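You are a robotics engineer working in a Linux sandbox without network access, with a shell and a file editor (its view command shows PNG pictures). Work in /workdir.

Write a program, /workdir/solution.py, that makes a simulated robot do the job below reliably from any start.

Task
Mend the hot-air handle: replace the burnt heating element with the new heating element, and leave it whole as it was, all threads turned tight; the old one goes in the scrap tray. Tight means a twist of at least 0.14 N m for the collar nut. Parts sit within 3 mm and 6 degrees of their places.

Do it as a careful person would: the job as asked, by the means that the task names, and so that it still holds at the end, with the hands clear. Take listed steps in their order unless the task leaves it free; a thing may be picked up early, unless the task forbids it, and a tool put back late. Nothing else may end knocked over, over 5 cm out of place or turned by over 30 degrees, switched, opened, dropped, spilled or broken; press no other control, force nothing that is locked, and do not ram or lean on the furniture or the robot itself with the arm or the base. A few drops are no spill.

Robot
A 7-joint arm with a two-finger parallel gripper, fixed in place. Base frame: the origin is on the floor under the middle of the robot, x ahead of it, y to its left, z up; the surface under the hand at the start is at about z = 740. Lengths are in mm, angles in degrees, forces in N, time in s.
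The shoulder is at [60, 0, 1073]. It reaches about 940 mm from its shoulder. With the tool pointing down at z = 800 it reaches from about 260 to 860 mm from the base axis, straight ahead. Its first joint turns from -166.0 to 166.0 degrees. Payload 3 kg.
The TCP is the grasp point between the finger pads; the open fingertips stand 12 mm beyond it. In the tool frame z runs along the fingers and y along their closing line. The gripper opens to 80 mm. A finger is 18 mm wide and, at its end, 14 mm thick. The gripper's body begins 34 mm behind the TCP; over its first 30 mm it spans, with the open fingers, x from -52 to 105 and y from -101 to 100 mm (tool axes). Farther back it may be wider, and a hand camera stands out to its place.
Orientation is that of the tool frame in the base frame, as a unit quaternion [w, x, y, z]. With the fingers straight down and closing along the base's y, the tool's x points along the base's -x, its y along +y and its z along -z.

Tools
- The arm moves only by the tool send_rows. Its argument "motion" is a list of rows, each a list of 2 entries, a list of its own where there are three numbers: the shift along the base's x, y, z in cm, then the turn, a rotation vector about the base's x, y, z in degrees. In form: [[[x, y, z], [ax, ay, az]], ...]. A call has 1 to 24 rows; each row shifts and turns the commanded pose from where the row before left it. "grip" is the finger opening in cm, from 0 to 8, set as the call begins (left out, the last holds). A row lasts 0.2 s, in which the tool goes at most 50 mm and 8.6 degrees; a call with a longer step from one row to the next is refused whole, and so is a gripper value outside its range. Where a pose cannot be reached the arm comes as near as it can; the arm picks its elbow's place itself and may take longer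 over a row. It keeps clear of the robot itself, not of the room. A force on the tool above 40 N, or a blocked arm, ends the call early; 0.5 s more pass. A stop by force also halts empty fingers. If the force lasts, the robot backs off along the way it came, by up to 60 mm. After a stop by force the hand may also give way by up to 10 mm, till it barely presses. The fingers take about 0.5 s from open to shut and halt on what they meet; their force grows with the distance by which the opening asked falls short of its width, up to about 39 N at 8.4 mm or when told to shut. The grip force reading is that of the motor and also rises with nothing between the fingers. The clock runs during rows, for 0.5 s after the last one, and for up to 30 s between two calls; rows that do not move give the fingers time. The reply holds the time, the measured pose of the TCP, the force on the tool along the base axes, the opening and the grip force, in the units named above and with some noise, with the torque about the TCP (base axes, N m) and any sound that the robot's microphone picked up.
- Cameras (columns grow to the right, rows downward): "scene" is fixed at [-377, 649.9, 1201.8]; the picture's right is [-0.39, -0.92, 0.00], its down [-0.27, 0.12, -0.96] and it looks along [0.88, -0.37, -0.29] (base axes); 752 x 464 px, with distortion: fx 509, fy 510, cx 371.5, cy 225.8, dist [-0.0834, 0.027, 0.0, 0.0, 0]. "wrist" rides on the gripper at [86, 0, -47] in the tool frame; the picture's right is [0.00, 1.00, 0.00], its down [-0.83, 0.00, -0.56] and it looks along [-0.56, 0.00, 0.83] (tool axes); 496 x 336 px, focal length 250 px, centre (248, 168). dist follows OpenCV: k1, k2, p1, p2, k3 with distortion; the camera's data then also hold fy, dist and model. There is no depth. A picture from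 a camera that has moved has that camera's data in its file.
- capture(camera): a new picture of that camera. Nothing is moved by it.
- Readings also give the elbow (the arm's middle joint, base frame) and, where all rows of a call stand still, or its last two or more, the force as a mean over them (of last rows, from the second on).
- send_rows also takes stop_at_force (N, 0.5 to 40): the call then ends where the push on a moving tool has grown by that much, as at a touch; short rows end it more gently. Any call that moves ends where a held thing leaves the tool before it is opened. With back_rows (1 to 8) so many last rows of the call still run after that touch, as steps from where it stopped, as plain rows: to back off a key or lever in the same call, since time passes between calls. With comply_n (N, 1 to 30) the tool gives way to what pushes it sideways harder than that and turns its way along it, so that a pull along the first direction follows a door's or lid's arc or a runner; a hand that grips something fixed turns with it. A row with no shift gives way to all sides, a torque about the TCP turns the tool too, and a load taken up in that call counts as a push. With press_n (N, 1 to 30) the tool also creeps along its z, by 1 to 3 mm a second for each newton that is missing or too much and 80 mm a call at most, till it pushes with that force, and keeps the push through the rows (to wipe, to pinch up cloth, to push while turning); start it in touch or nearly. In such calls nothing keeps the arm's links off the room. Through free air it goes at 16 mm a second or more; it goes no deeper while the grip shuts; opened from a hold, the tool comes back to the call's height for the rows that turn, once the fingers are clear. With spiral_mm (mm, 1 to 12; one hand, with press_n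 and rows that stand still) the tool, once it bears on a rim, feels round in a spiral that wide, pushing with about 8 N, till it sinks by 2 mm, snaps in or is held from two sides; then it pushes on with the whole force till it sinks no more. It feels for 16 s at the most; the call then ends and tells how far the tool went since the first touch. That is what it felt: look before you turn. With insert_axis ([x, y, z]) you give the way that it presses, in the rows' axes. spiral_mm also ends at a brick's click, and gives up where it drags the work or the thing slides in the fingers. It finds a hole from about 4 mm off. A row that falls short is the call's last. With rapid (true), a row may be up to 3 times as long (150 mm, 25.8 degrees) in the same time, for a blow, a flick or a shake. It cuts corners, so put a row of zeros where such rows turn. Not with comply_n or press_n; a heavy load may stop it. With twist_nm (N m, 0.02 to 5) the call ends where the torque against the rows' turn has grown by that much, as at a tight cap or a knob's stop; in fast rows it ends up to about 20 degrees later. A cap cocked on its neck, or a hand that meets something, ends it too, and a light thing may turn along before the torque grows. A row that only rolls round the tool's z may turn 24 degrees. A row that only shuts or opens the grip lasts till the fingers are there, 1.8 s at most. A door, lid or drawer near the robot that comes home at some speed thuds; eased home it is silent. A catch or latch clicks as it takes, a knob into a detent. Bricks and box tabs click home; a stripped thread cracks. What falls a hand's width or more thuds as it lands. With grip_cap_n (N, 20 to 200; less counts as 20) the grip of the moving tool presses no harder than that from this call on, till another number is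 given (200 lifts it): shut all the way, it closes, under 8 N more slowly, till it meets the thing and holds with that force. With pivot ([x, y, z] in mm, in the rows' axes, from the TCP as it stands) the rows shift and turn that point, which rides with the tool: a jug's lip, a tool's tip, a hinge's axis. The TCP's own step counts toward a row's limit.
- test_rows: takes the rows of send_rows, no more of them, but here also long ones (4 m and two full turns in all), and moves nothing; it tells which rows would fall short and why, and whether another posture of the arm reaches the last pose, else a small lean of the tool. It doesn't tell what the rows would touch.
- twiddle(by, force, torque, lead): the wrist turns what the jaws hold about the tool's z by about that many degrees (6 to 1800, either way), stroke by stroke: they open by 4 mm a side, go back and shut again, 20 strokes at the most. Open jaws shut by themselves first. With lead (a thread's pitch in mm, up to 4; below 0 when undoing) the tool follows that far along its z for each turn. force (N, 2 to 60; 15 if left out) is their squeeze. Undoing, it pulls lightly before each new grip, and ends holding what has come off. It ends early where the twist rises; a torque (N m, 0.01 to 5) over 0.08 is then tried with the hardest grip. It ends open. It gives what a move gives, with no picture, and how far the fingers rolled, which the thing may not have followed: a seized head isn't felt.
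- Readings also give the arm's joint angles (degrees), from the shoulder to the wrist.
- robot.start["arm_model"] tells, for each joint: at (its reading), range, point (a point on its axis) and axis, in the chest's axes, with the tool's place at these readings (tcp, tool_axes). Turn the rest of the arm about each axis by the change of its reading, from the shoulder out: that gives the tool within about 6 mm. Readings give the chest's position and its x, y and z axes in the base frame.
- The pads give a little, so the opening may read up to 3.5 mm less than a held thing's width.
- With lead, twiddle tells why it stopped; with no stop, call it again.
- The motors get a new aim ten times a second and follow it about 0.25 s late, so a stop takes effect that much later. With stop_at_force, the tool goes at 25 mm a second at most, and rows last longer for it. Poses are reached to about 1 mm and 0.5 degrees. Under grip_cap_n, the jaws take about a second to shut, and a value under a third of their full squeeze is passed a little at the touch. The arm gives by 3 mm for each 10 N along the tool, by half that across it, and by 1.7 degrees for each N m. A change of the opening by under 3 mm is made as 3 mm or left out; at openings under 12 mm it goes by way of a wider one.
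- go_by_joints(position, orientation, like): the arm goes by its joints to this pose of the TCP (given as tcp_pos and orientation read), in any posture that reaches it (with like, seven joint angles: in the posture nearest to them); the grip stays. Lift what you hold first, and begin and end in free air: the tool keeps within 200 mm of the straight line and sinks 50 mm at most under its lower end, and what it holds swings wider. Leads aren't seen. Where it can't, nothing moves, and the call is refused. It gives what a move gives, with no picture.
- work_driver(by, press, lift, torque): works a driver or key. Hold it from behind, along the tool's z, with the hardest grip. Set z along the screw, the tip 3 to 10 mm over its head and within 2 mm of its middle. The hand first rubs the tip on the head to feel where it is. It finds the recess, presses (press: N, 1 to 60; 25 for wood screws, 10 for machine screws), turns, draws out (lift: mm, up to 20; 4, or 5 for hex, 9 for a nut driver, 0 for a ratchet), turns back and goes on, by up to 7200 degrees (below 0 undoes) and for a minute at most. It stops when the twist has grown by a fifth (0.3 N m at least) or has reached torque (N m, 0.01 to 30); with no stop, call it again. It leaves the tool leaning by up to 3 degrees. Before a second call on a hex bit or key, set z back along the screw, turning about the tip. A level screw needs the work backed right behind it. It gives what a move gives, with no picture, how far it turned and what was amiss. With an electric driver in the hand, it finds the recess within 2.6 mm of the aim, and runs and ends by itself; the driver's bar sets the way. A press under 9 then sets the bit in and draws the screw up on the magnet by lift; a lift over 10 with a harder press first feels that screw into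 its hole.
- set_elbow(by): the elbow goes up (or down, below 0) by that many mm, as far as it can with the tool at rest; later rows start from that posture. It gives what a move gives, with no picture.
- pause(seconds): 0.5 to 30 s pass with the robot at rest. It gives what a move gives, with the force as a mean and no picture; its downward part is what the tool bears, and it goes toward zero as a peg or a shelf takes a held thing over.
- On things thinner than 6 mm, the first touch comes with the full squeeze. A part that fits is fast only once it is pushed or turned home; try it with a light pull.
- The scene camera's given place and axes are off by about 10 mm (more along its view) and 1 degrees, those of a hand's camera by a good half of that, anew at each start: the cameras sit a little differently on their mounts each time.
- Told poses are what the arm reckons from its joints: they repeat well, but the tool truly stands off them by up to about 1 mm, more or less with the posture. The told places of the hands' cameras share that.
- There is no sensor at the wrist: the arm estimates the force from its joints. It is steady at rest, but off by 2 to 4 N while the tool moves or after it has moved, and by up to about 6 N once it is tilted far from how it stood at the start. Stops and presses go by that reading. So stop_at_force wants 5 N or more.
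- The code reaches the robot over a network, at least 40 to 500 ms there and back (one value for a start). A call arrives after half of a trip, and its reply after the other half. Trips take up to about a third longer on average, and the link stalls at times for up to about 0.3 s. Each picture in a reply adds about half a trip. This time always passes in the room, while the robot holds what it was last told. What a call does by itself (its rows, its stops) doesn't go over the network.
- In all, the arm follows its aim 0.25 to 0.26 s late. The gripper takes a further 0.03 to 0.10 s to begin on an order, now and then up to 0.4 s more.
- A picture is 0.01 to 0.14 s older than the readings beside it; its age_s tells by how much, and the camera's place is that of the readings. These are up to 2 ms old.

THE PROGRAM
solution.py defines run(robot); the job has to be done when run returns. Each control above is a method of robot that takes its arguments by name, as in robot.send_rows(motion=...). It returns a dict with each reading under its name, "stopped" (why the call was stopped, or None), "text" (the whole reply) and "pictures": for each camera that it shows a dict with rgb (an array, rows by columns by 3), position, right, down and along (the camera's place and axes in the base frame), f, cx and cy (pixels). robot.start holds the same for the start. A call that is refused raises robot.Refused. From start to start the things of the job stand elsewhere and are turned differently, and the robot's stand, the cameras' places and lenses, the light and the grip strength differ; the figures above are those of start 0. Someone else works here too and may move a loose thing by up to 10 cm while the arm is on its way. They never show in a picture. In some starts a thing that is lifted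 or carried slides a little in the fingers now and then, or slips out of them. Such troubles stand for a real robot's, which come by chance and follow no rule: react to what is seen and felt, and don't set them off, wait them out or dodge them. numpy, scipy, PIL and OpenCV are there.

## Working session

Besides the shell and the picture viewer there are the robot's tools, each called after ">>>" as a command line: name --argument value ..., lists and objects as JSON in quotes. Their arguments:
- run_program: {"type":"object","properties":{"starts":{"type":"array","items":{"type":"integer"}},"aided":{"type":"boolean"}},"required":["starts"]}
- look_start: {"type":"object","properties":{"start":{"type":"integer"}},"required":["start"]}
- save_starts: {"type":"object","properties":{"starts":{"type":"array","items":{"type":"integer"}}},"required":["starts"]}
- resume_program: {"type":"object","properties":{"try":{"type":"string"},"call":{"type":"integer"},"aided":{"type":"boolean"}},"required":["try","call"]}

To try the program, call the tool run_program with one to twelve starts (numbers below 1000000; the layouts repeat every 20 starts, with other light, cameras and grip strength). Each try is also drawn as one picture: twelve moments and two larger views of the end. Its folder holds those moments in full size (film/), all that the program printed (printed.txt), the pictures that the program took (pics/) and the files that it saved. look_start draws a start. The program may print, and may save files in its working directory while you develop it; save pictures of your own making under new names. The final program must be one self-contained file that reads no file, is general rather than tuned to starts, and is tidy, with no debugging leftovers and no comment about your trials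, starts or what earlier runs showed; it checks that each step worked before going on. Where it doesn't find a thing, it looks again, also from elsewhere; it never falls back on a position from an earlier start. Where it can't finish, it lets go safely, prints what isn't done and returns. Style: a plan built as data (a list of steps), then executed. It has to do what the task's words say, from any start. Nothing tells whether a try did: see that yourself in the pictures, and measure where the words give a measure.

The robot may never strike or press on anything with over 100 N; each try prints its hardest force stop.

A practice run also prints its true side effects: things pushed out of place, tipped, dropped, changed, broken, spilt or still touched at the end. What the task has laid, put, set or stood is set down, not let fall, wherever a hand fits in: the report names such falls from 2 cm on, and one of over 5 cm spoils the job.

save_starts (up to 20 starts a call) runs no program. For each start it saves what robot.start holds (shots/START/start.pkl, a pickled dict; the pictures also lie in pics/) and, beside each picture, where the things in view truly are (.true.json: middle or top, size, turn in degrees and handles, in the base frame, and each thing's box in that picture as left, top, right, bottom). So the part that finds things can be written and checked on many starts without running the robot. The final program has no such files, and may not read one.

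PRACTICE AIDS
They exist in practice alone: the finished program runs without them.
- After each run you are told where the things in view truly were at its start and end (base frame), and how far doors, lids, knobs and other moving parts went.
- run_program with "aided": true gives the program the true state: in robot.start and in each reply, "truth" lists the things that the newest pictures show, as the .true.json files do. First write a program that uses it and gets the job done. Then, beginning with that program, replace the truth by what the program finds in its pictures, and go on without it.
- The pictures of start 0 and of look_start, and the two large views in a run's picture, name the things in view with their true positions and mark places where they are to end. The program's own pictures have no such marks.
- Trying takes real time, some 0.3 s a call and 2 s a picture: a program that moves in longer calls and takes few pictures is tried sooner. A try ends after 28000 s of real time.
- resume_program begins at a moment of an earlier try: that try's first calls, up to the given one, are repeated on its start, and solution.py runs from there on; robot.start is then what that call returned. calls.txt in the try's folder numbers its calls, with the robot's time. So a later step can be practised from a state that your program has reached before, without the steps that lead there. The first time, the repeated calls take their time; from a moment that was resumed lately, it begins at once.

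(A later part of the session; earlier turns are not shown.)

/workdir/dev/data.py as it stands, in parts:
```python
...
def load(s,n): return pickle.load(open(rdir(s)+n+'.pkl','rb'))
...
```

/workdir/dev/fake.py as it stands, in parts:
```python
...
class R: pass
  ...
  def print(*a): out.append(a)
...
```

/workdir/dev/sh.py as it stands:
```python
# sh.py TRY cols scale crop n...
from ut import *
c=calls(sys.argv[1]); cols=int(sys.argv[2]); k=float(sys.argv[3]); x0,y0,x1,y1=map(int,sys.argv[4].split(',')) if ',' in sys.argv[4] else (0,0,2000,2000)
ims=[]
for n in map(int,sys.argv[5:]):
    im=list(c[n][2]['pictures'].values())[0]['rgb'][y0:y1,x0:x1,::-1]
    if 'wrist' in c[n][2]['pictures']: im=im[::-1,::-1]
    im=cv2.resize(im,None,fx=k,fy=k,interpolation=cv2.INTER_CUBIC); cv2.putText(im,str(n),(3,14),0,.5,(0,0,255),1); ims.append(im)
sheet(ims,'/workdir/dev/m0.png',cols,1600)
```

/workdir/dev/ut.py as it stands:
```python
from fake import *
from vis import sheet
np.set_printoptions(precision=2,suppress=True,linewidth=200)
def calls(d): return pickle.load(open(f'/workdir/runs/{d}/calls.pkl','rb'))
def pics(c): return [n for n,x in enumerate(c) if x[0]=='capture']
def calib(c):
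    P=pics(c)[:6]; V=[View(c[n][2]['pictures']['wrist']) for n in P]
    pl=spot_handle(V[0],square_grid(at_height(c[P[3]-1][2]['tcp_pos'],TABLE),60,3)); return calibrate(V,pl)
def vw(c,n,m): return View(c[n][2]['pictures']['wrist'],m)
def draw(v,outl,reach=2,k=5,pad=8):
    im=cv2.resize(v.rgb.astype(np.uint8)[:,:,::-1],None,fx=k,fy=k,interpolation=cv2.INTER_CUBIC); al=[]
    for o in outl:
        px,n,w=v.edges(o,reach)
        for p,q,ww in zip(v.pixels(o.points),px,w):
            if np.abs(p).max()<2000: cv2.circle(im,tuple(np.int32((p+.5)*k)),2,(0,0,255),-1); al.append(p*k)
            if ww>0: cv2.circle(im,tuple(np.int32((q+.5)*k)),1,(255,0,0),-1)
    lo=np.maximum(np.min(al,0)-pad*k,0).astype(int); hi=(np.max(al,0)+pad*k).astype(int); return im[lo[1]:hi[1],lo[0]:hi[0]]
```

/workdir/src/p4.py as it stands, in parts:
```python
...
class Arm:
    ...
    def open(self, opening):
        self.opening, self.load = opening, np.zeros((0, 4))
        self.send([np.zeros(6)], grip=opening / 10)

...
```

```bash
cd /workdir; cat > dev/mv.py <<'E'
"""things whose true place changed between pictures: mv.py TRY... [all]"""
import sys,pickle,numpy as np
for d in sys.argv[1:]:
    if d=='all': continue
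    c=pickle.load(open(f'/workdir/runs/{d}/calls.pkl','rb')); last={}; out=[]
    for n,(name,k,r) in enumerate(c):
        if name not in('start','capture'): continue
        for t in r.get('truth') or []:
            p=np.array(t.get('centre') or t.get('top'),float); key=t['name']
            if key in last and np.linalg.norm(p-last[key][1])>4 and ('all' in sys.argv or not any(w in key for w in ('nut','barrel','sleeve','element'))): out.append(f"{key}: {last[key][0]}->{n} {last[key][1]}->{p}")
            last[key]=(n,p)
    print(d,sorted(last) if d==sys.argv[1] else '',*out,sep='\n   ')
E
python dev/mv.py 024_start{0,1,2,3,4,5}; ls runs/024_start5; cat runs/024_start5/printed.txt | head
```

```text
024_start0
   ['collar nut', 'end fence', 'leaflet', 'new heating element', 'new screen', 'open smartphone', 'parts mat', 'red silicone pad', 'scrap', 'scrap tray', 'steel barrel', 'washer']
   washer: 0->0 [376. 151. 752.]->[346. 181. 752.]
   washer: 0->0 [346. 181. 752.]->[406. 122. 752.]
   washer: 0->2 [406. 122. 752.]->[346. 181. 752.]
   washer: 2->2 [346. 181. 752.]->[376. 151. 752.]
   washer: 2->2 [376. 151. 752.]->[406. 122. 752.]
   parts mat: 2->2 [486. 231. 745.]->[365. 554. 752.]
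   washer: 2->2 [406. 122. 752.]->[436.  92. 752.]
   washer: 2->4 [436.  92. 752.]->[346. 181. 752.]
   parts mat: 4->6 [365. 554. 752.]->[486. 231. 745.]
   washer: 6->6 [346. 181. 752.]->[376. 151. 752.]
   washer: 6->6 [376. 151. 752.]->[406. 122. 752.]
   washer: 6->6 [406. 122. 752.]->[436.  92. 752.]
   parts mat: 6->6 [486. 231. 745.]->[365. 554. 752.]
   washer: 6->8 [436.  92. 752.]->[346. 181. 752.]
   parts mat: 8->8 [365. 554. 752.]->[486. 231. 745.]
   washer: 8->8 [346. 181. 752.]->[376. 151. 752.]
   washer: 8->8 [376. 151. 752.]->[406. 122. 752.]
   washer: 8->8 [406. 122. 752.]->[436.  92. 752.]
   parts mat: 8->10 [486. 231. 745.]->[365. 554. 752.]
   washer: 8->10 [436.  92. 752.]->[346. 181. 752.]
   parts mat: 10->10 [365. 554. 752.]->[486. 231. 745.]
   washer: 10->10 [346. 181. 752.]->[376. 151. 752.]
   washer: 10->10 [376. 151. 752.]->[406. 122. 752.]
   washer: 10->10 [406. 122. 752.]->[436.  92. 752.]
   parts mat: 10->12 [486. 231. 745.]->[365. 554. 752.]
   washer: 10->12 [436.  92. 752.]->[346. 181. 752.]
   parts mat: 12->12 [365. 554. 752.]->[486. 231. 745.]
   washer: 12->12 [346. 181. 752.]->[376. 151. 752.]
   washer: 12->12 [376. 151. 752.]->[406. 122. 752.]
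   washer: 12->12 [406. 122. 752.]->[436.  92. 752.]
024_start1
   
   washer: 0->0 [365. 163. 752.]->[335. 192. 752.]
   washer: 0->2 [335. 192. 752.]->[276. 252. 752.]
   washer: 2->2 [276. 252. 752.]->[305. 222. 752.]
   parts mat: 0->2 [415. 302. 745.]->[172. 585. 752.]
   parts mat: 2->2 [172. 585. 752.]->[415. 302. 745.]
   washer: 2->2 [305. 222. 752.]->[335. 192. 752.]
   washer: 2->2 [335. 192. 752.]->[365. 163. 752.]
   parts mat: 2->4 [415. 302. 745.]->[172. 585. 752.]
   washer: 2->4 [365. 163. 752.]->[276. 252. 752.]
   parts mat: 4->6 [172. 585. 752.]->[415. 302. 745.]
   washer: 6->6 [276. 252. 752.]->[305. 222. 752.]
   washer: 6->6 [305. 222. 752.]->[335. 192. 752.]
   parts mat: 6->6 [415. 302. 745.]->[172. 585. 752.]
   washer: 6->6 [335. 192. 752.]->[365. 163. 752.]
   washer: 6->8 [365. 163. 752.]->[276. 252. 752.]
   parts mat: 8->8 [172. 585. 752.]->[415. 302. 745.]
   washer: 8->8 [276. 252. 752.]->[305. 222. 752.]
   washer: 8->8 [305. 222. 752.]->[335. 192. 752.]
   washer: 8->8 [335. 192. 752.]->[365. 163. 752.]
   parts mat: 8->10 [415. 302. 745.]->[172. 585. 752.]
   washer: 8->10 [365. 163. 752.]->[276. 252. 752.]
   parts mat: 10->10 [172. 585. 752.]->[415. 302. 745.]
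   washer: 10->10 [276. 252. 752.]->[305. 222. 752.]
   washer: 10->10 [305. 222. 752.]->[335. 192. 752.]
   washer: 10->10 [335. 192. 752.]->[365. 163. 752.]
   parts mat: 10->12 [415. 302. 745.]->[172. 585. 752.]
   washer: 10->12 [365. 163. 752.]->[276. 252. 752.]
   parts mat: 12->12 [172. 585. 752.]->[415. 302. 745.]
   washer: 12->12 [276. 252. 752.]->[305. 222. 752.]
   washer: 12->12 [305. 222. 752.]->[335. 192. 752.]
   washer: 12->12 [335. 192. 752.]->[365. 163. 752.]
   parts mat: 12->95 [415. 302. 745.]->[172. 585. 752.]
   washer: 12->95 [365. 163. 752.]->[276. 252. 752.]
   parts mat: 95->95 [172. 585. 752.]->[415. 302. 745.]
   washer: 95->95 [276. 252. 752.]->[305. 222. 752.]
   washer: 95->95 [305. 222. 752.]->[335. 192. 752.]
   washer: 95->95 [335. 192. 752.]->[365. 163. 752.]
   parts mat: 95->99 [415. 302. 745.]->[172. 585. 752.]
   washer: 95->99 [365. 163. 752.]->[276. 252. 752.]
   parts mat: 99->99 [172. 585. 752.]->[415. 302. 745.]
   washer: 99->99 [276. 252. 752.]->[305. 222. 752.]
   washer: 99->99 [305. 222. 752.]->[335. 192. 752.]
   washer: 99->99 [335. 192. 752.]->[365. 163. 752.]
   parts mat: 99->102 [415. 302. 745.]->[172. 585. 752.]
   washer: 99->102 [365. 163. 752.]->[276. 252. 752.]
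   parts mat: 102->102 [172. 585. 752.]->[415. 302. 745.]
   washer: 102->102 [276. 252. 752.]->[305. 222. 752.]
   washer: 102->102 [305. 222. 752.]->[335. 192. 752.]
   washer: 102->102 [335. 192. 752.]->[365. 163. 752.]
   washer: 102->105 [365. 163. 752.]->[276. 252. 752.]
   washer: 105->105 [276. 252. 752.]->[305. 222. 752.]
   washer: 105->105 [305. 222. 752.]->[335. 192. 752.]
   washer: 105->105 [335. 192. 752.]->[365. 163. 752.]
   parts mat: 105->105 [415. 302. 745.]->[172. 585. 752.]
   washer: 105->109 [365. 163. 752.]->[276. 252. 752.]
   washer: 109->109 [276. 252. 752.]->[305. 222. 752.]
   washer: 109->109 [305. 222. 752.]->[335. 192. 752.]
   parts mat: 105->109 [172. 585. 752.]->[415. 302. 745.]
   washer: 109->109 [335. 192. 752.]->[365. 163. 752.]
   parts mat: 109->109 [415. 302. 745.]->[172. 585. 752.]
   clamp bar: 105->109 [486.  40. 745.]->[528.  83. 745.]
   washer: 109->111 [365. 163. 752.]->[276. 252. 752.]
   washer: 111->111 [276. 252. 752.]->[305. 222. 752.]
   washer: 111->111 [305. 222. 752.]->[335. 192. 752.]
   parts mat: 109->111 [172. 585. 752.]->[415. 302. 745.]
   washer: 111->111 [335. 192. 752.]->[365. 163. 752.]
   parts mat: 111->111 [415. 302. 745.]->[172. 585. 752.]
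   washer: 111->115 [365. 163. 752.]->[276. 252. 752.]
   parts mat: 115->115 [172. 585. 752.]->[415. 302. 745.]
   washer: 115->115 [276. 252. 752.]->[305. 222. 752.]
   washer: 115->115 [305. 222. 752.]->[335. 192. 752.]
   parts mat: 115->119 [415. 302. 745.]->[172. 585. 752.]
   washer: 115->119 [335. 192. 752.]->[276. 252. 752.]
   parts mat: 119->119 [172. 585. 752.]->[415. 302. 745.]
   washer: 119->119 [276. 252. 752.]->[305. 222. 752.]
   washer: 119->119 [305. 222. 752.]->[335. 192. 752.]
   washer: 119->119 [335. 192. 752.]->[365. 163. 752.]
   parts mat: 119->122 [415. 302. 745.]->[172. 585. 752.]
   washer: 119->122 [365. 163. 752.]->[276. 252. 752.]
   parts mat: 122->122 [172. 585. 752.]->[415. 302. 745.]
   washer: 122->122 [276. 252. 752.]->[305. 222. 752.]
   washer: 122->122 [305. 222. 752.]->[335. 192. 752.]
   parts mat: 122->124 [415. 302. 745.]->[172. 585. 752.]
   washer: 122->124 [335. 192. 752.]->[276. 252. 752.]
   washer: 124->124 [276. 252. 752.]->[305. 222. 752.]
   washer: 124->124 [305. 222. 752.]->[335. 192. 752.]
   parts mat: 124->124 [172. 585. 752.]->[415. 302. 745.]
   washer: 124->124 [335. 192. 752.]->[365. 163. 752.]
   parts mat: 124->128 [415. 302. 745.]->[172. 585. 752.]
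   washer: 124->128 [365. 163. 752.]->[276. 252. 752.]
   washer: 128->128 [276. 252. 752.]->[305. 222. 752.]
   washer: 128->128 [305. 222. 752.]->[335. 192. 752.]
   parts mat: 128->128 [172. 585. 752.]->[415. 302. 745.]
   washer: 128->128 [335. 192. 752.]->[365. 163. 752.]
   parts mat: 128->130 [415. 302. 745.]->[172. 585. 752.]
   washer: 128->130 [365. 163. 752.]->[276. 252. 752.]
   washer: 130->130 [276. 252. 752.]->[305. 222. 752.]
   washer: 130->130 [305. 222. 752.]->[335. 192. 752.]
   parts mat: 130->130 [172. 585. 752.]->[415. 302. 745.]
   washer: 130->130 [335. 192. 752.]->[365. 163. 752.]
   parts mat: 130->133 [415. 302. 745.]->[172. 585. 752.]
   washer: 130->133 [365. 163. 752.]->[276. 252. 752.]
   parts mat: 133->133 [172. 585. 752.]->[415. 302. 745.]
   washer: 133->133 [276. 252. 752.]->[305. 222. 752.]
   washer: 133->133 [305. 222. 752.]->[335. 192. 752.]
   washer: 133->133 [335. 192. 752.]->[365. 163. 752.]
   parts mat: 133->137 [415. 302. 745.]->[172. 585. 752.]
   washer: 133->137 [365. 163. 752.]->[276. 252. 752.]
   parts mat: 137->137 [172. 585. 752.]->[415. 302. 745.]
   washer: 137->137 [276. 252. 752.]->[305. 222. 752.]
   washer: 137->137 [305. 222. 752.]->[335. 192. 752.]
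   washer: 137->137 [335. 192. 752.]->[365. 163. 752.]
   parts mat: 137->140 [415. 302. 745.]->[172. 585. 752.]
   washer: 137->140 [365. 163. 752.]->[276. 252. 752.]
   parts mat: 140->140 [172. 585. 752.]->[415. 302. 745.]
   washer: 140->140 [276. 252. 752.]->[305. 222. 752.]
   washer: 140->140 [305. 222. 752.]->[335. 192. 752.]
   washer: 140->140 [335. 192. 752.]->[365. 163. 752.]
   parts mat: 143->143 [415. 302. 745.]->[172. 585. 752.]
   washer: 140->143 [365. 163. 752.]->[276. 252. 752.]
   washer: 143->143 [276. 252. 752.]->[305. 222. 752.]
   washer: 143->143 [305. 222. 752.]->[335. 192. 752.]
   washer: 143->143 [335. 192. 752.]->[365. 163. 752.]
   parts mat: 143->148 [172. 585. 752.]->[415. 302. 745.]
   washer: 143->148 [365. 163. 752.]->[276. 252. 752.]
   parts mat: 148->148 [415. 302. 745.]->[172. 585. 752.]
   washer: 148->148 [276. 252. 752.]->[305. 222. 752.]
   washer: 148->148 [305. 222. 752.]->[335. 192. 752.]
   washer: 148->148 [335. 192. 752.]->[365. 163. 752.]
   parts mat: 150->150 [172. 585. 752.]->[415. 302. 745.]
   washer: 148->150 [365. 163. 752.]->[276. 252. 752.]
   washer: 150->150 [276. 252. 752.]->[305. 222. 752.]
   washer: 150->150 [305. 222. 752.]->[335. 192. 752.]
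   washer: 150->150 [335. 192. 752.]->[365. 163. 752.]
   parts mat: 150->152 [415. 302. 745.]->[172. 585. 752.]
   parts mat: 152->152 [172. 585. 752.]->[ 64. 986. 745.]
   parts mat: 152->152 [ 64. 986. 745.]->[415. 302. 745.]
   parts mat: 152->154 [415. 302. 745.]->[172. 585. 752.]
   parts mat: 154->154 [172. 585. 752.]->[ 64. 986. 745.]
   washer: 150->154 [365. 163. 752.]->[276. 252. 752.]
024_start2
   
   washer: 0->0 [305. 293. 752.]->[335. 263. 752.]
   washer: 0->0 [335. 263. 752.]->[276. 322. 752.]
   washer: 0->0 [276. 322. 752.]->[365. 233. 752.]
   washer: 0->2 [365. 233. 752.]->[276. 322. 752.]
   parts mat: 2->2 [415. 373. 745.]->[297. 752. 752.]
   parts mat: 4->6 [297. 752. 752.]->[415. 373. 745.]
   parts mat: 6->6 [415. 373. 745.]->[297. 752. 752.]
   parts mat: 8->8 [297. 752. 752.]->[415. 373. 745.]
   parts mat: 8->10 [415. 373. 745.]->[297. 752. 752.]
   parts mat: 10->10 [297. 752. 752.]->[415. 373. 745.]
   parts mat: 10->12 [415. 373. 745.]->[297. 752. 752.]
   parts mat: 12->12 [297. 752. 752.]->[415. 373. 745.]
   washer: 12->12 [276. 322. 752.]->[305. 293. 752.]
   washer: 12->12 [305. 293. 752.]->[335. 263. 752.]
   washer: 12->12 [335. 263. 752.]->[365. 233. 752.]
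   parts mat: 12->95 [415. 373. 745.]->[297. 752. 752.]
   washer: 12->95 [365. 233. 752.]->[276. 322. 752.]
   parts mat: 95->95 [297. 752. 752.]->[415. 373. 745.]
   parts mat: 95->99 [415. 373. 745.]->[297. 752. 752.]
   parts mat: 99->99 [297. 752. 752.]->[415. 373. 745.]
   parts mat: 99->102 [415. 373. 745.]->[297. 752. 752.]
   parts mat: 102->102 [297. 752. 752.]->[415. 373. 745.]
   washer: 105->105 [276. 322. 752.]->[305. 293. 752.]
   parts mat: 105->105 [415. 373. 745.]->[297. 752. 752.]
   washer: 105->109 [305. 293. 752.]->[276. 322. 752.]
   parts mat: 105->109 [297. 752. 752.]->[415. 373. 745.]
   parts mat: 109->109 [415. 373. 745.]->[297. 752. 752.]
   washer: 111->111 [276. 322. 752.]->[305. 293. 752.]
   parts mat: 109->111 [297. 752. 752.]->[415. 373. 745.]
   parts mat: 111->111 [415. 373. 745.]->[297. 752. 752.]
   washer: 111->115 [305. 293. 752.]->[276. 322. 752.]
   parts mat: 115->115 [297. 752. 752.]->[415. 373. 745.]
   parts mat: 115->119 [415. 373. 745.]->[297. 752. 752.]
   parts mat: 119->119 [297. 752. 752.]->[415. 373. 745.]
   parts mat: 119->122 [415. 373. 745.]->[297. 752. 752.]
   parts mat: 122->122 [297. 752. 752.]->[415. 373. 745.]
   parts mat: 124->124 [415. 373. 745.]->[297. 752. 752.]
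   parts mat: 124->128 [297. 752. 752.]->[415. 373. 745.]
   parts mat: 128->128 [415. 373. 745.]->[297. 752. 752.]
   parts mat: 128->130 [297. 752. 752.]->[415. 373. 745.]
   parts mat: 130->130 [415. 373. 745.]->[297. 752. 752.]
   parts mat: 133->133 [297. 752. 752.]->[415. 373. 745.]
   parts mat: 133->137 [415. 373. 745.]->[297. 752. 752.]
   parts mat: 137->137 [297. 752. 752.]->[415. 373. 745.]
   parts mat: 137->140 [415. 373. 745.]->[297. 752. 752.]
   parts mat: 140->140 [297. 752. 752.]->[415. 373. 745.]
   parts mat: 143->143 [415. 373. 745.]->[297. 752. 752.]
   leaflet: 143->143 [514. 763. 873.]->[792. 418. 873.]
   parts mat: 143->148 [297. 752. 752.]->[415. 373. 745.]
   parts mat: 148->148 [415. 373. 745.]->[297. 752. 752.]
   leaflet: 143->148 [792. 418. 873.]->[514. 763. 873.]
   leaflet: 148->148 [514. 763. 873.]->[792. 418. 873.]
   leaflet: 148->150 [792. 418. 873.]->[514. 763. 873.]
   parts mat: 150->150 [297. 752. 752.]->[415. 373. 745.]
   parts mat: 150->152 [415. 373. 745.]->[297. 752. 752.]
   parts mat: 152->152 [297. 752. 752.]->[415. 373. 745.]
   parts mat: 152->156 [415. 373. 745.]->[297. 752. 752.]
   parts mat: 156->156 [297. 752. 752.]->[415. 373. 745.]
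   parts mat: 156->161 [415. 373. 745.]->[297. 752. 752.]
   parts mat: 161->161 [297. 752. 752.]->[415. 373. 745.]
   parts mat: 161->165 [415. 373. 745.]->[297. 752. 752.]
   parts mat: 165->165 [297. 752. 752.]->[415. 373. 745.]
   parts mat: 165->171 [415. 373. 745.]->[297. 752. 752.]
   parts mat: 171->171 [297. 752. 752.]->[415. 373. 745.]
   parts mat: 171->177 [415. 373. 745.]->[297. 752. 752.]
   parts mat: 177->177 [297. 752. 752.]->[415. 373. 745.]
   parts mat: 177->179 [415. 373. 745.]->[297. 752. 752.]
   parts mat: 179->179 [297. 752. 752.]->[415. 373. 745.]
   parts mat: 179->181 [415. 373. 745.]->[297. 752. 752.]
   parts mat: 181->181 [297. 752. 752.]->[415. 373. 745.]
   parts mat: 181->183 [415. 373. 745.]->[297. 752. 752.]
   parts mat: 183->183 [297. 752. 752.]->[415. 373. 745.]
   parts mat: 183->186 [415. 373. 745.]->[297. 752. 752.]
   parts mat: 186->186 [297. 752. 752.]->[415. 373. 745.]
   parts mat: 186->189 [415. 373. 745.]->[297. 752. 752.]
   parts mat: 189->189 [297. 752. 752.]->[415. 373. 745.]
   parts mat: 189->191 [415. 373. 745.]->[297. 752. 752.]
   parts mat: 191->191 [297. 752. 752.]->[415. 373. 745.]
   parts mat: 191->194 [415. 373. 745.]->[297. 752. 752.]
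   parts mat: 194->194 [297. 752. 752.]->[415. 373. 745.]
   washer: 194->194 [276. 322. 752.]->[305. 293. 752.]
   washer: 194->194 [305. 293. 752.]->[335. 263. 752.]
   washer: 194->194 [335. 263. 752.]->[365. 233. 752.]
   parts mat: 194->196 [415. 373. 745.]->[297. 752. 752.]
   washer: 194->196 [365. 233. 752.]->[276. 322. 752.]
   parts mat: 196->196 [297. 752. 752.]->[415. 373. 745.]
   washer: 196->196 [276. 322. 752.]->[305. 293. 752.]
   parts mat: 196->199 [415. 373. 745.]->[297. 752. 752.]
   washer: 196->199 [305. 293. 752.]->[276. 322. 752.]
   parts mat: 199->199 [297. 752. 752.]->[415. 373. 745.]
   washer: 199->199 [276. 322. 752.]->[305. 293. 752.]
   washer: 199->199 [305. 293. 752.]->[335. 263. 752.]
024_start3
   
   washer: 0->0 [365. 163. 752.]->[335. 192. 752.]
   washer: 0->0 [335. 192. 752.]->[305. 222. 752.]
   washer: 0->0 [305. 222. 752.]->[276. 252. 752.]
   clamp bar: 0->0 [486.  40. 745.]->[528.  83. 745.]
   washer: 2->2 [276. 252. 752.]->[305. 222. 752.]
   parts mat: 2->2 [191. 597. 752.]->[415. 302. 745.]
< truncated lines 277-513 >
...752.]->[311. 287. 752.]
   washer: 4->4 [311. 287. 752.]->[341. 257. 752.]
   parts mat: 4->6 [323. 703. 752.]->[450. 337. 745.]
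   washer: 4->6 [341. 257. 752.]->[311. 287. 752.]
   washer: 6->6 [311. 287. 752.]->[341. 257. 752.]
   washer: 6->6 [341. 257. 752.]->[371. 228. 752.]
   washer: 6->6 [371. 228. 752.]->[400. 198. 752.]
   parts mat: 6->6 [450. 337. 745.]->[323. 703. 752.]
   washer: 6->8 [400. 198. 752.]->[311. 287. 752.]
   parts mat: 8->8 [323. 703. 752.]->[450. 337. 745.]
   washer: 8->8 [311. 287. 752.]->[341. 257. 752.]
   washer: 8->8 [341. 257. 752.]->[371. 228. 752.]
   washer: 8->8 [371. 228. 752.]->[400. 198. 752.]
   parts mat: 8->10 [450. 337. 745.]->[323. 703. 752.]
   washer: 8->10 [400. 198. 752.]->[311. 287. 752.]
   parts mat: 10->10 [323. 703. 752.]->[450. 337. 745.]
   washer: 10->10 [311. 287. 752.]->[341. 257. 752.]
   washer: 10->10 [341. 257. 752.]->[371. 228. 752.]
   washer: 10->10 [371. 228. 752.]->[400. 198. 752.]
   parts mat: 10->12 [450. 337. 745.]->[323. 703. 752.]
   washer: 10->12 [400. 198. 752.]->[311. 287. 752.]
   parts mat: 12->12 [323. 703. 752.]->[450. 337. 745.]
   washer: 12->12 [311. 287. 752.]->[341. 257. 752.]
   washer: 12->12 [341. 257. 752.]->[371. 228. 752.]
   washer: 12->12 [371. 228. 752.]->[400. 198. 752.]
   parts mat: 12->96 [450. 337. 745.]->[323. 703. 752.]
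   washer: 12->96 [400. 198. 752.]->[311. 287. 752.]
   parts mat: 96->96 [323. 703. 752.]->[450. 337. 745.]
   washer: 96->96 [311. 287. 752.]->[341. 257. 752.]
   washer: 96->96 [341. 257. 752.]->[371. 228. 752.]
   washer: 96->96 [371. 228. 752.]->[400. 198. 752.]
   parts mat: 96->99 [450. 337. 745.]->[323. 703. 752.]
   washer: 96->99 [400. 198. 752.]->[311. 287. 752.]
   parts mat: 99->99 [323. 703. 752.]->[450. 337. 745.]
   washer: 99->99 [311. 287. 752.]->[341. 257. 752.]
   washer: 99->99 [341. 257. 752.]->[371. 228. 752.]
   washer: 99->99 [371. 228. 752.]->[400. 198. 752.]
   parts mat: 99->102 [450. 337. 745.]->[323. 703. 752.]
   washer: 99->102 [400. 198. 752.]->[311. 287. 752.]
   parts mat: 102->102 [323. 703. 752.]->[450. 337. 745.]
   washer: 102->102 [311. 287. 752.]->[341. 257. 752.]
   washer: 102->102 [341. 257. 752.]->[371. 228. 752.]
   washer: 102->102 [371. 228. 752.]->[400. 198. 752.]
   washer: 102->105 [400. 198. 752.]->[311. 287. 752.]
   washer: 105->105 [311. 287. 752.]->[341. 257. 752.]
   washer: 105->105 [341. 257. 752.]->[371. 228. 752.]
   washer: 105->105 [371. 228. 752.]->[400. 198. 752.]
   parts mat: 105->105 [450. 337. 745.]->[323. 703. 752.]
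   washer: 105->109 [400. 198. 752.]->[311. 287. 752.]
   washer: 109->109 [311. 287. 752.]->[341. 257. 752.]
   washer: 109->109 [341. 257. 752.]->[371. 228. 752.]
   parts mat: 105->109 [323. 703. 752.]->[450. 337. 745.]
   washer: 109->109 [371. 228. 752.]->[400. 198. 752.]
   parts mat: 109->109 [450. 337. 745.]->[323. 703. 752.]
   washer: 109->111 [400. 198. 752.]->[311. 287. 752.]
   washer: 111->111 [311. 287. 752.]->[341. 257. 752.]
   washer: 111->111 [341. 257. 752.]->[371. 228. 752.]
   parts mat: 109->111 [323. 703. 752.]->[450. 337. 745.]
   washer: 111->111 [371. 228. 752.]->[400. 198. 752.]
   parts mat: 111->111 [450. 337. 745.]->[323. 703. 752.]
   washer: 111->114 [400. 198. 752.]->[311. 287. 752.]
   parts mat: 114->114 [323. 703. 752.]->[450. 337. 745.]
   washer: 114->114 [311. 287. 752.]->[341. 257. 752.]
   washer: 114->114 [341. 257. 752.]->[371. 228. 752.]
   parts mat: 114->117 [450. 337. 745.]->[323. 703. 752.]
   washer: 114->117 [371. 228. 752.]->[311. 287. 752.]
   parts mat: 117->117 [323. 703. 752.]->[450. 337. 745.]
   washer: 117->117 [311. 287. 752.]->[341. 257. 752.]
   washer: 117->117 [341. 257. 752.]->[371. 228. 752.]
   washer: 117->117 [371. 228. 752.]->[400. 198. 752.]
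   parts mat: 117->120 [450. 337. 745.]->[323. 703. 752.]
   washer: 117->120 [400. 198. 752.]->[311. 287. 752.]
   parts mat: 120->120 [323. 703. 752.]->[450. 337. 745.]
   washer: 120->120 [311. 287. 752.]->[341. 257. 752.]
   washer: 120->120 [341. 257. 752.]->[371. 228. 752.]
   washer: 120->123 [371. 228. 752.]->[311. 287. 752.]
   washer: 123->123 [311. 287. 752.]->[341. 257. 752.]
   washer: 123->123 [341. 257. 752.]->[371. 228. 752.]
   parts mat: 120->123 [450. 337. 745.]->[323. 703. 752.]
   parts mat: 123->123 [323. 703. 752.]->[450. 337. 745.]
   washer: 123->123 [371. 228. 752.]->[400. 198. 752.]
   washer: 123->127 [400. 198. 752.]->[311. 287. 752.]
   washer: 127->127 [311. 287. 752.]->[341. 257. 752.]
   washer: 127->127 [341. 257. 752.]->[371. 228. 752.]
   parts mat: 123->127 [450. 337. 745.]->[323. 703. 752.]
   parts mat: 127->127 [323. 703. 752.]->[450. 337. 745.]
   washer: 127->127 [371. 228. 752.]->[400. 198. 752.]
   washer: 127->129 [400. 198. 752.]->[311. 287. 752.]
   washer: 129->129 [311. 287. 752.]->[341. 257. 752.]
   washer: 129->129 [341. 257. 752.]->[371. 228. 752.]
   parts mat: 127->129 [450. 337. 745.]->[323. 703. 752.]
   parts mat: 129->129 [323. 703. 752.]->[450. 337. 745.]
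   washer: 129->129 [371. 228. 752.]->[400. 198. 752.]
   parts mat: 129->133 [450. 337. 745.]->[323. 703. 752.]
   washer: 129->133 [400. 198. 752.]->[311. 287. 752.]
   parts mat: 133->133 [323. 703. 752.]->[450. 337. 745.]
   washer: 133->133 [311. 287. 752.]->[341. 257. 752.]
   washer: 133->133 [341. 257. 752.]->[371. 228. 752.]
   washer: 133->133 [371. 228. 752.]->[400. 198. 752.]
   parts mat: 133->137 [450. 337. 745.]->[323. 703. 752.]
   washer: 133->137 [400. 198. 752.]->[311. 287. 752.]
   parts mat: 137->137 [323. 703. 752.]->[450. 337. 745.]
   washer: 137->137 [311. 287. 752.]->[341. 257. 752.]
   washer: 137->137 [341. 257. 752.]->[371. 228. 752.]
   washer: 137->137 [371. 228. 752.]->[400. 198. 752.]
   parts mat: 137->140 [450. 337. 745.]->[323. 703. 752.]
   washer: 137->140 [400. 198. 752.]->[311. 287. 752.]
   parts mat: 140->140 [323. 703. 752.]->[450. 337. 745.]
   washer: 140->140 [311. 287. 752.]->[341. 257. 752.]
   washer: 140->140 [341. 257. 752.]->[371. 228. 752.]
   washer: 140->140 [371. 228. 752.]->[400. 198. 752.]
   parts mat: 143->143 [450. 337. 745.]->[323. 703. 752.]
   washer: 140->143 [400. 198. 752.]->[311. 287. 752.]
   washer: 143->143 [311. 287. 752.]->[341. 257. 752.]
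   washer: 143->143 [341. 257. 752.]->[371. 228. 752.]
   washer: 143->143 [371. 228. 752.]->[400. 198. 752.]
   parts mat: 143->148 [323. 703. 752.]->[450. 337. 745.]
   parts mat: 148->148 [450. 337. 745.]->[323. 703. 752.]
   washer: 143->148 [400. 198. 752.]->[311. 287. 752.]
   washer: 148->148 [311. 287. 752.]->[341. 257. 752.]
   washer: 148->148 [341. 257. 752.]->[371. 228. 752.]
   washer: 148->148 [371. 228. 752.]->[400. 198. 752.]
   parts mat: 150->150 [323. 703. 752.]->[450. 337. 745.]
   washer: 148->150 [400. 198. 752.]->[311. 287. 752.]
   washer: 150->150 [311. 287. 752.]->[341. 257. 752.]
   washer: 150->150 [341. 257. 752.]->[371. 228. 752.]
   washer: 150->150 [371. 228. 752.]->[400. 198. 752.]
   parts mat: 150->152 [450. 337. 745.]->[323. 703. 752.]
   parts mat: 152->152 [323. 703. 752.]->[450. 337. 745.]
   washer: 150->152 [400. 198. 752.]->[311. 287. 752.]
   washer: 152->152 [311. 287. 752.]->[341. 257. 752.]
   parts mat: 152->154 [450. 337. 745.]->[323. 703. 752.]
   parts mat: 154->154 [323. 703. 752.]->[450. 337. 745.]
   washer: 152->154 [341. 257. 752.]->[311. 287. 752.]
   washer: 154->154 [311. 287. 752.]->[341. 257. 752.]
   parts mat: 154->157 [450. 337. 745.]->[323. 703. 752.]
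   parts mat: 157->157 [323. 703. 752.]->[450. 337. 745.]
   washer: 154->157 [341. 257. 752.]->[311. 287. 752.]
   washer: 157->157 [311. 287. 752.]->[341. 257. 752.]
   washer: 157->157 [341. 257. 752.]->[371. 228. 752.]
   parts mat: 157->160 [450. 337. 745.]->[323. 703. 752.]
   parts mat: 160->160 [323. 703. 752.]->[450. 337. 745.]
   washer: 157->160 [371. 228. 752.]->[311. 287. 752.]
   washer: 160->160 [311. 287. 752.]->[341. 257. 752.]
   washer: 160->160 [341. 257. 752.]->[371. 228. 752.]
   parts mat: 160->165 [450. 337. 745.]->[323. 703. 752.]
   washer: 160->165 [371. 228. 752.]->[311. 287. 752.]
   washer: 165->165 [311. 287. 752.]->[341. 257. 752.]
   parts mat: 165->165 [323. 703. 752.]->[450. 337. 745.]
   washer: 165->165 [341. 257. 752.]->[371. 228. 752.]
   parts mat: 165->171 [450. 337. 745.]->[323. 703. 752.]
   washer: 165->171 [371. 228. 752.]->[311. 287. 752.]
   washer: 171->171 [311. 287. 752.]->[341. 257. 752.]
   parts mat: 171->171 [323. 703. 752.]->[450. 337. 745.]
   washer: 171->171 [341. 257. 752.]->[371. 228. 752.]
   parts mat: 171->173 [450. 337. 745.]->[323. 703. 752.]
   washer: 171->173 [371. 228. 752.]->[311. 287. 752.]
   washer: 173->173 [311. 287. 752.]->[341. 257. 752.]
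   parts mat: 173->173 [323. 703. 752.]->[450. 337. 745.]
   washer: 173->173 [341. 257. 752.]->[371. 228. 752.]
   parts mat: 173->175 [450. 337. 745.]->[323. 703. 752.]
   washer: 173->175 [371. 228. 752.]->[311. 287. 752.]
   washer: 175->175 [311. 287. 752.]->[341. 257. 752.]
   parts mat: 175->175 [323. 703. 752.]->[450. 337. 745.]
   parts mat: 175->177 [450. 337. 745.]->[323. 703. 752.]
   washer: 175->177 [341. 257. 752.]->[311. 287. 752.]
   washer: 177->177 [311. 287. 752.]->[341. 257. 752.]
   parts mat: 177->177 [323. 703. 752.]->[450. 337. 745.]
   washer: 177->177 [341. 257. 752.]->[371. 228. 752.]
   parts mat: 177->180 [450. 337. 745.]->[323. 703. 752.]
   washer: 177->180 [371. 228. 752.]->[311. 287. 752.]
   washer: 180->180 [311. 287. 752.]->[341. 257. 752.]
   parts mat: 180->180 [323. 703. 752.]->[450. 337. 745.]
   washer: 180->180 [341. 257. 752.]->[371. 228. 752.]
   parts mat: 180->184 [450. 337. 745.]->[323. 703. 752.]
   washer: 180->184 [371. 228. 752.]->[311. 287. 752.]
   washer: 184->184 [311. 287. 752.]->[341. 257. 752.]
   parts mat: 184->184 [323. 703. 752.]->[450. 337. 745.]
   washer: 184->184 [341. 257. 752.]->[371. 228. 752.]
   parts mat: 184->186 [450. 337. 745.]->[323. 703. 752.]
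   washer: 184->186 [371. 228. 752.]->[311. 287. 752.]
   washer: 186->186 [311. 287. 752.]->[341. 257. 752.]
   parts mat: 186->186 [323. 703. 752.]->[450. 337. 745.]
   washer: 186->186 [341. 257. 752.]->[371. 228. 752.]
   parts mat: 186->189 [450. 337. 745.]->[323. 703. 752.]
   washer: 186->189 [371. 228. 752.]->[311. 287. 752.]
   parts mat: 189->189 [323. 703. 752.]->[450. 337. 745.]
   washer: 189->189 [311. 287. 752.]->[341. 257. 752.]
   washer: 189->189 [341. 257. 752.]->[371. 228. 752.]
   washer: 189->189 [371. 228. 752.]->[400. 198. 752.]
   parts mat: 189->193 [450. 337. 745.]->[323. 703. 752.]
   washer: 189->193 [400. 198. 752.]->[311. 287. 752.]
   parts mat: 193->193 [323. 703. 752.]->[450. 337. 745.]
   washer: 193->193 [311. 287. 752.]->[341. 257. 752.]
   washer: 193->193 [341. 257. 752.]->[371. 228. 752.]
   washer: 193->193 [371. 228. 752.]->[400. 198. 752.]
   parts mat: 193->196 [450. 337. 745.]->[323. 703. 752.]
   washer: 193->196 [400. 198. 752.]->[311. 287. 752.]
   parts mat: 196->196 [323. 703. 752.]->[450. 337. 745.]
   washer: 196->196 [311. 287. 752.]->[341. 257. 752.]
   washer: 196->196 [341. 257. 752.]->[371. 228. 752.]
   washer: 196->196 [371. 228. 752.]->[400. 198. 752.]
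   parts mat: 196->200 [450. 337. 745.]->[323. 703. 752.]
   washer: 196->200 [400. 198. 752.]->[311. 287. 752.]
   parts mat: 200->200 [323. 703. 752.]->[450. 337. 745.]
   washer: 200->200 [311. 287. 752.]->[341. 257. 752.]
   washer: 200->200 [341. 257. 752.]->[371. 228. 752.]
   washer: 200->200 [371. 228. 752.]->[400. 198. 752.]
   parts mat: 200->202 [450. 337. 745.]->[323. 703. 752.]
   washer: 200->202 [400. 198. 752.]->[311. 287. 752.]
   parts mat: 202->202 [323. 703. 752.]->[450. 337. 745.]
   washer: 202->202 [311. 287. 752.]->[341. 257. 752.]
   washer: 202->202 [341. 257. 752.]->[371. 228. 752.]
   washer: 202->202 [371. 228. 752.]->[400. 198. 752.]
   parts mat: 202->218 [450. 337. 745.]->[323. 703. 752.]
   washer: 202->218 [400. 198. 752.]->[311. 287. 752.]
   parts mat: 218->218 [323. 703. 752.]->[450. 337. 745.]
   washer: 218->218 [311. 287. 752.]->[341. 257. 752.]
   washer: 218->218 [341. 257. 752.]->[371. 228. 752.]
   washer: 218->218 [371. 228. 752.]->[400. 198. 752.]
   washer: 218->222 [400. 198. 752.]->[311. 287. 752.]
   washer: 222->222 [311. 287. 752.]->[341. 257. 752.]
   washer: 222->222 [341. 257. 752.]->[371. 228. 752.]
   parts mat: 218->222 [450. 337. 745.]->[323. 703. 752.]
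   parts mat: 222->222 [323. 703. 752.]->[450. 337. 745.]
   washer: 222->222 [371. 228. 752.]->[400. 198. 752.]
   washer: 222->225 [400. 198. 752.]->[311. 287. 752.]
   washer: 225->225 [311. 287. 752.]->[341. 257. 752.]
   washer: 225->225 [341. 257. 752.]->[371. 228. 752.]
   parts mat: 222->225 [450. 337. 745.]->[323. 703. 752.]
   parts mat: 225->225 [323. 703. 752.]->[450. 337. 745.]
   washer: 225->225 [371. 228. 752.]->[400. 198. 752.]
   parts mat: 225->230 [450. 337. 745.]->[323. 703. 752.]
   washer: 225->230 [400. 198. 752.]->[311. 287. 752.]
   parts mat: 230->230 [323. 703. 752.]->[450. 337. 745.]
   washer: 230->230 [311. 287. 752.]->[341. 257. 752.]
   washer: 230->230 [341. 257. 752.]->[371. 228. 752.]
   parts mat: 230->238 [450. 337. 745.]->[323. 703. 752.]
   washer: 230->238 [371. 228. 752.]->[311. 287. 752.]
   parts mat: 238->238 [323. 703. 752.]->[450. 337. 745.]
   washer: 238->238 [311. 287. 752.]->[341. 257. 752.]
   washer: 238->238 [341. 257. 752.]->[371. 228. 752.]
   washer: 238->242 [371. 228. 752.]->[311. 287. 752.]
   washer: 242->242 [311. 287. 752.]->[341. 257. 752.]
   washer: 242->242 [341. 257. 752.]->[371. 228. 752.]
   washer: 242->242 [371. 228. 752.]->[400. 198. 752.]
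   parts mat: 242->242 [450. 337. 745.]->[323. 703. 752.]
   washer: 242->245 [400. 198. 752.]->[311. 287. 752.]
   washer: 245->245 [311. 287. 752.]->[341. 257. 752.]
   washer: 245->245 [341. 257. 752.]->[371. 228. 752.]
   parts mat: 242->245 [323. 703. 752.]->[450. 337. 745.]
   washer: 245->245 [371. 228. 752.]->[400. 198. 752.]
   parts mat: 245->245 [450. 337. 745.]->[323. 703. 752.]
   washer: 245->250 [400. 198. 752.]->[311. 287. 752.]
   parts mat: 250->250 [323. 703. 752.]->[450. 337. 745.]
   washer: 250->250 [311. 287. 752.]->[341. 257. 752.]
   washer: 250->250 [341. 257. 752.]->[371. 228. 752.]
   parts mat: 250->261 [450. 337. 745.]->[323. 703. 752.]
   washer: 250->261 [371. 228. 752.]->[311. 287. 752.]
   parts mat: 261->261 [323. 703. 752.]->[450. 337. 745.]
   washer: 261->261 [311. 287. 752.]->[341. 257. 752.]
   washer: 261->261 [341. 257. 752.]->[371. 228. 752.]
   washer: 261->261 [371. 228. 752.]->[400. 198. 752.]
   washer: 261->329 [400. 198. 752.]->[311. 287. 752.]
   washer: 329->329 [311. 287. 752.]->[341. 257. 752.]
   parts mat: 329->329 [450. 337. 745.]->[323. 703. 752.]
   washer: 329->329 [341. 257. 752.]->[371. 228. 752.]
   washer: 329->329 [371. 228. 752.]->[400. 198. 752.]
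calls.pkl
calls.txt
film
film.png
log.txt
pics
printed.txt
solution.py
```

```bash
cd /workdir; cat > dev/mv.py <<'E'
"""job things whose true place changed between pictures while not near the hand: mv.py TRY..."""
import sys,pickle,numpy as np
for d in sys.argv[1:]:
    c=pickle.load(open(f'/workdir/runs/{d}/calls.pkl','rb')); last={}; out=[]; tcps=[]
    for n,(name,k,r) in enumerate(c):
        tcps.append(np.array(r['tcp_pos']) if 'tcp_pos' in r else tcps[-1])
        if name not in('start','capture'): continue
        T=r.get('truth') or []; names=[t['name'] for t in T]
        for t in T:
            key=t['name']
            if not any(w in key for w in ('nut','barrel','sleeve','element','tray','handle')) or names.count(key)>1: continue
            p=np.array(t['centre'],float)
            if key in last and np.linalg.norm(p-last[key][1])>4:
                near=min(np.linalg.norm((q-last[key][1])[:2])+max(0,q[2]-last[key][1][2]-60) for q in tcps[last[key][0]:])
                if near>25 or 'tray' in key: out.append(f"{key[:10]}: {last[key][0]}->{n} {last[key][1]}->{p}")
            last[key]=(n,p)
    if out: print(d,*out[:6],sep='\n   ')
E
python dev/mv.py 024_start{0,1,2,3,4,5} | head -20; python - <<'E'
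import pickle
c=pickle.load(open('/workdir/runs/024_start5/calls.pkl','rb'))
print({t['name'] for n,k,r in c for t in r.get('truth') or []})
E
```

```text
{'parts mat', 'open smartphone', 'lamp reflector', 'mica sleeve', 'clamp bar', 'leaflet', 'new screen', 'port plate', 'washer', 'power button', 'scrap tray', 'red silicone pad', 'charge display', 'cell strap', 'scrap', 'steel barrel', 'collar nut', 'burnt heating element', 'end fence', 'new heating element'}
```

```bash
cd /workdir/dev; python sh.py 024_start2 3 2.6 150,70,350,270 183 189 191 194 196 199
```

```text
(no output)
```

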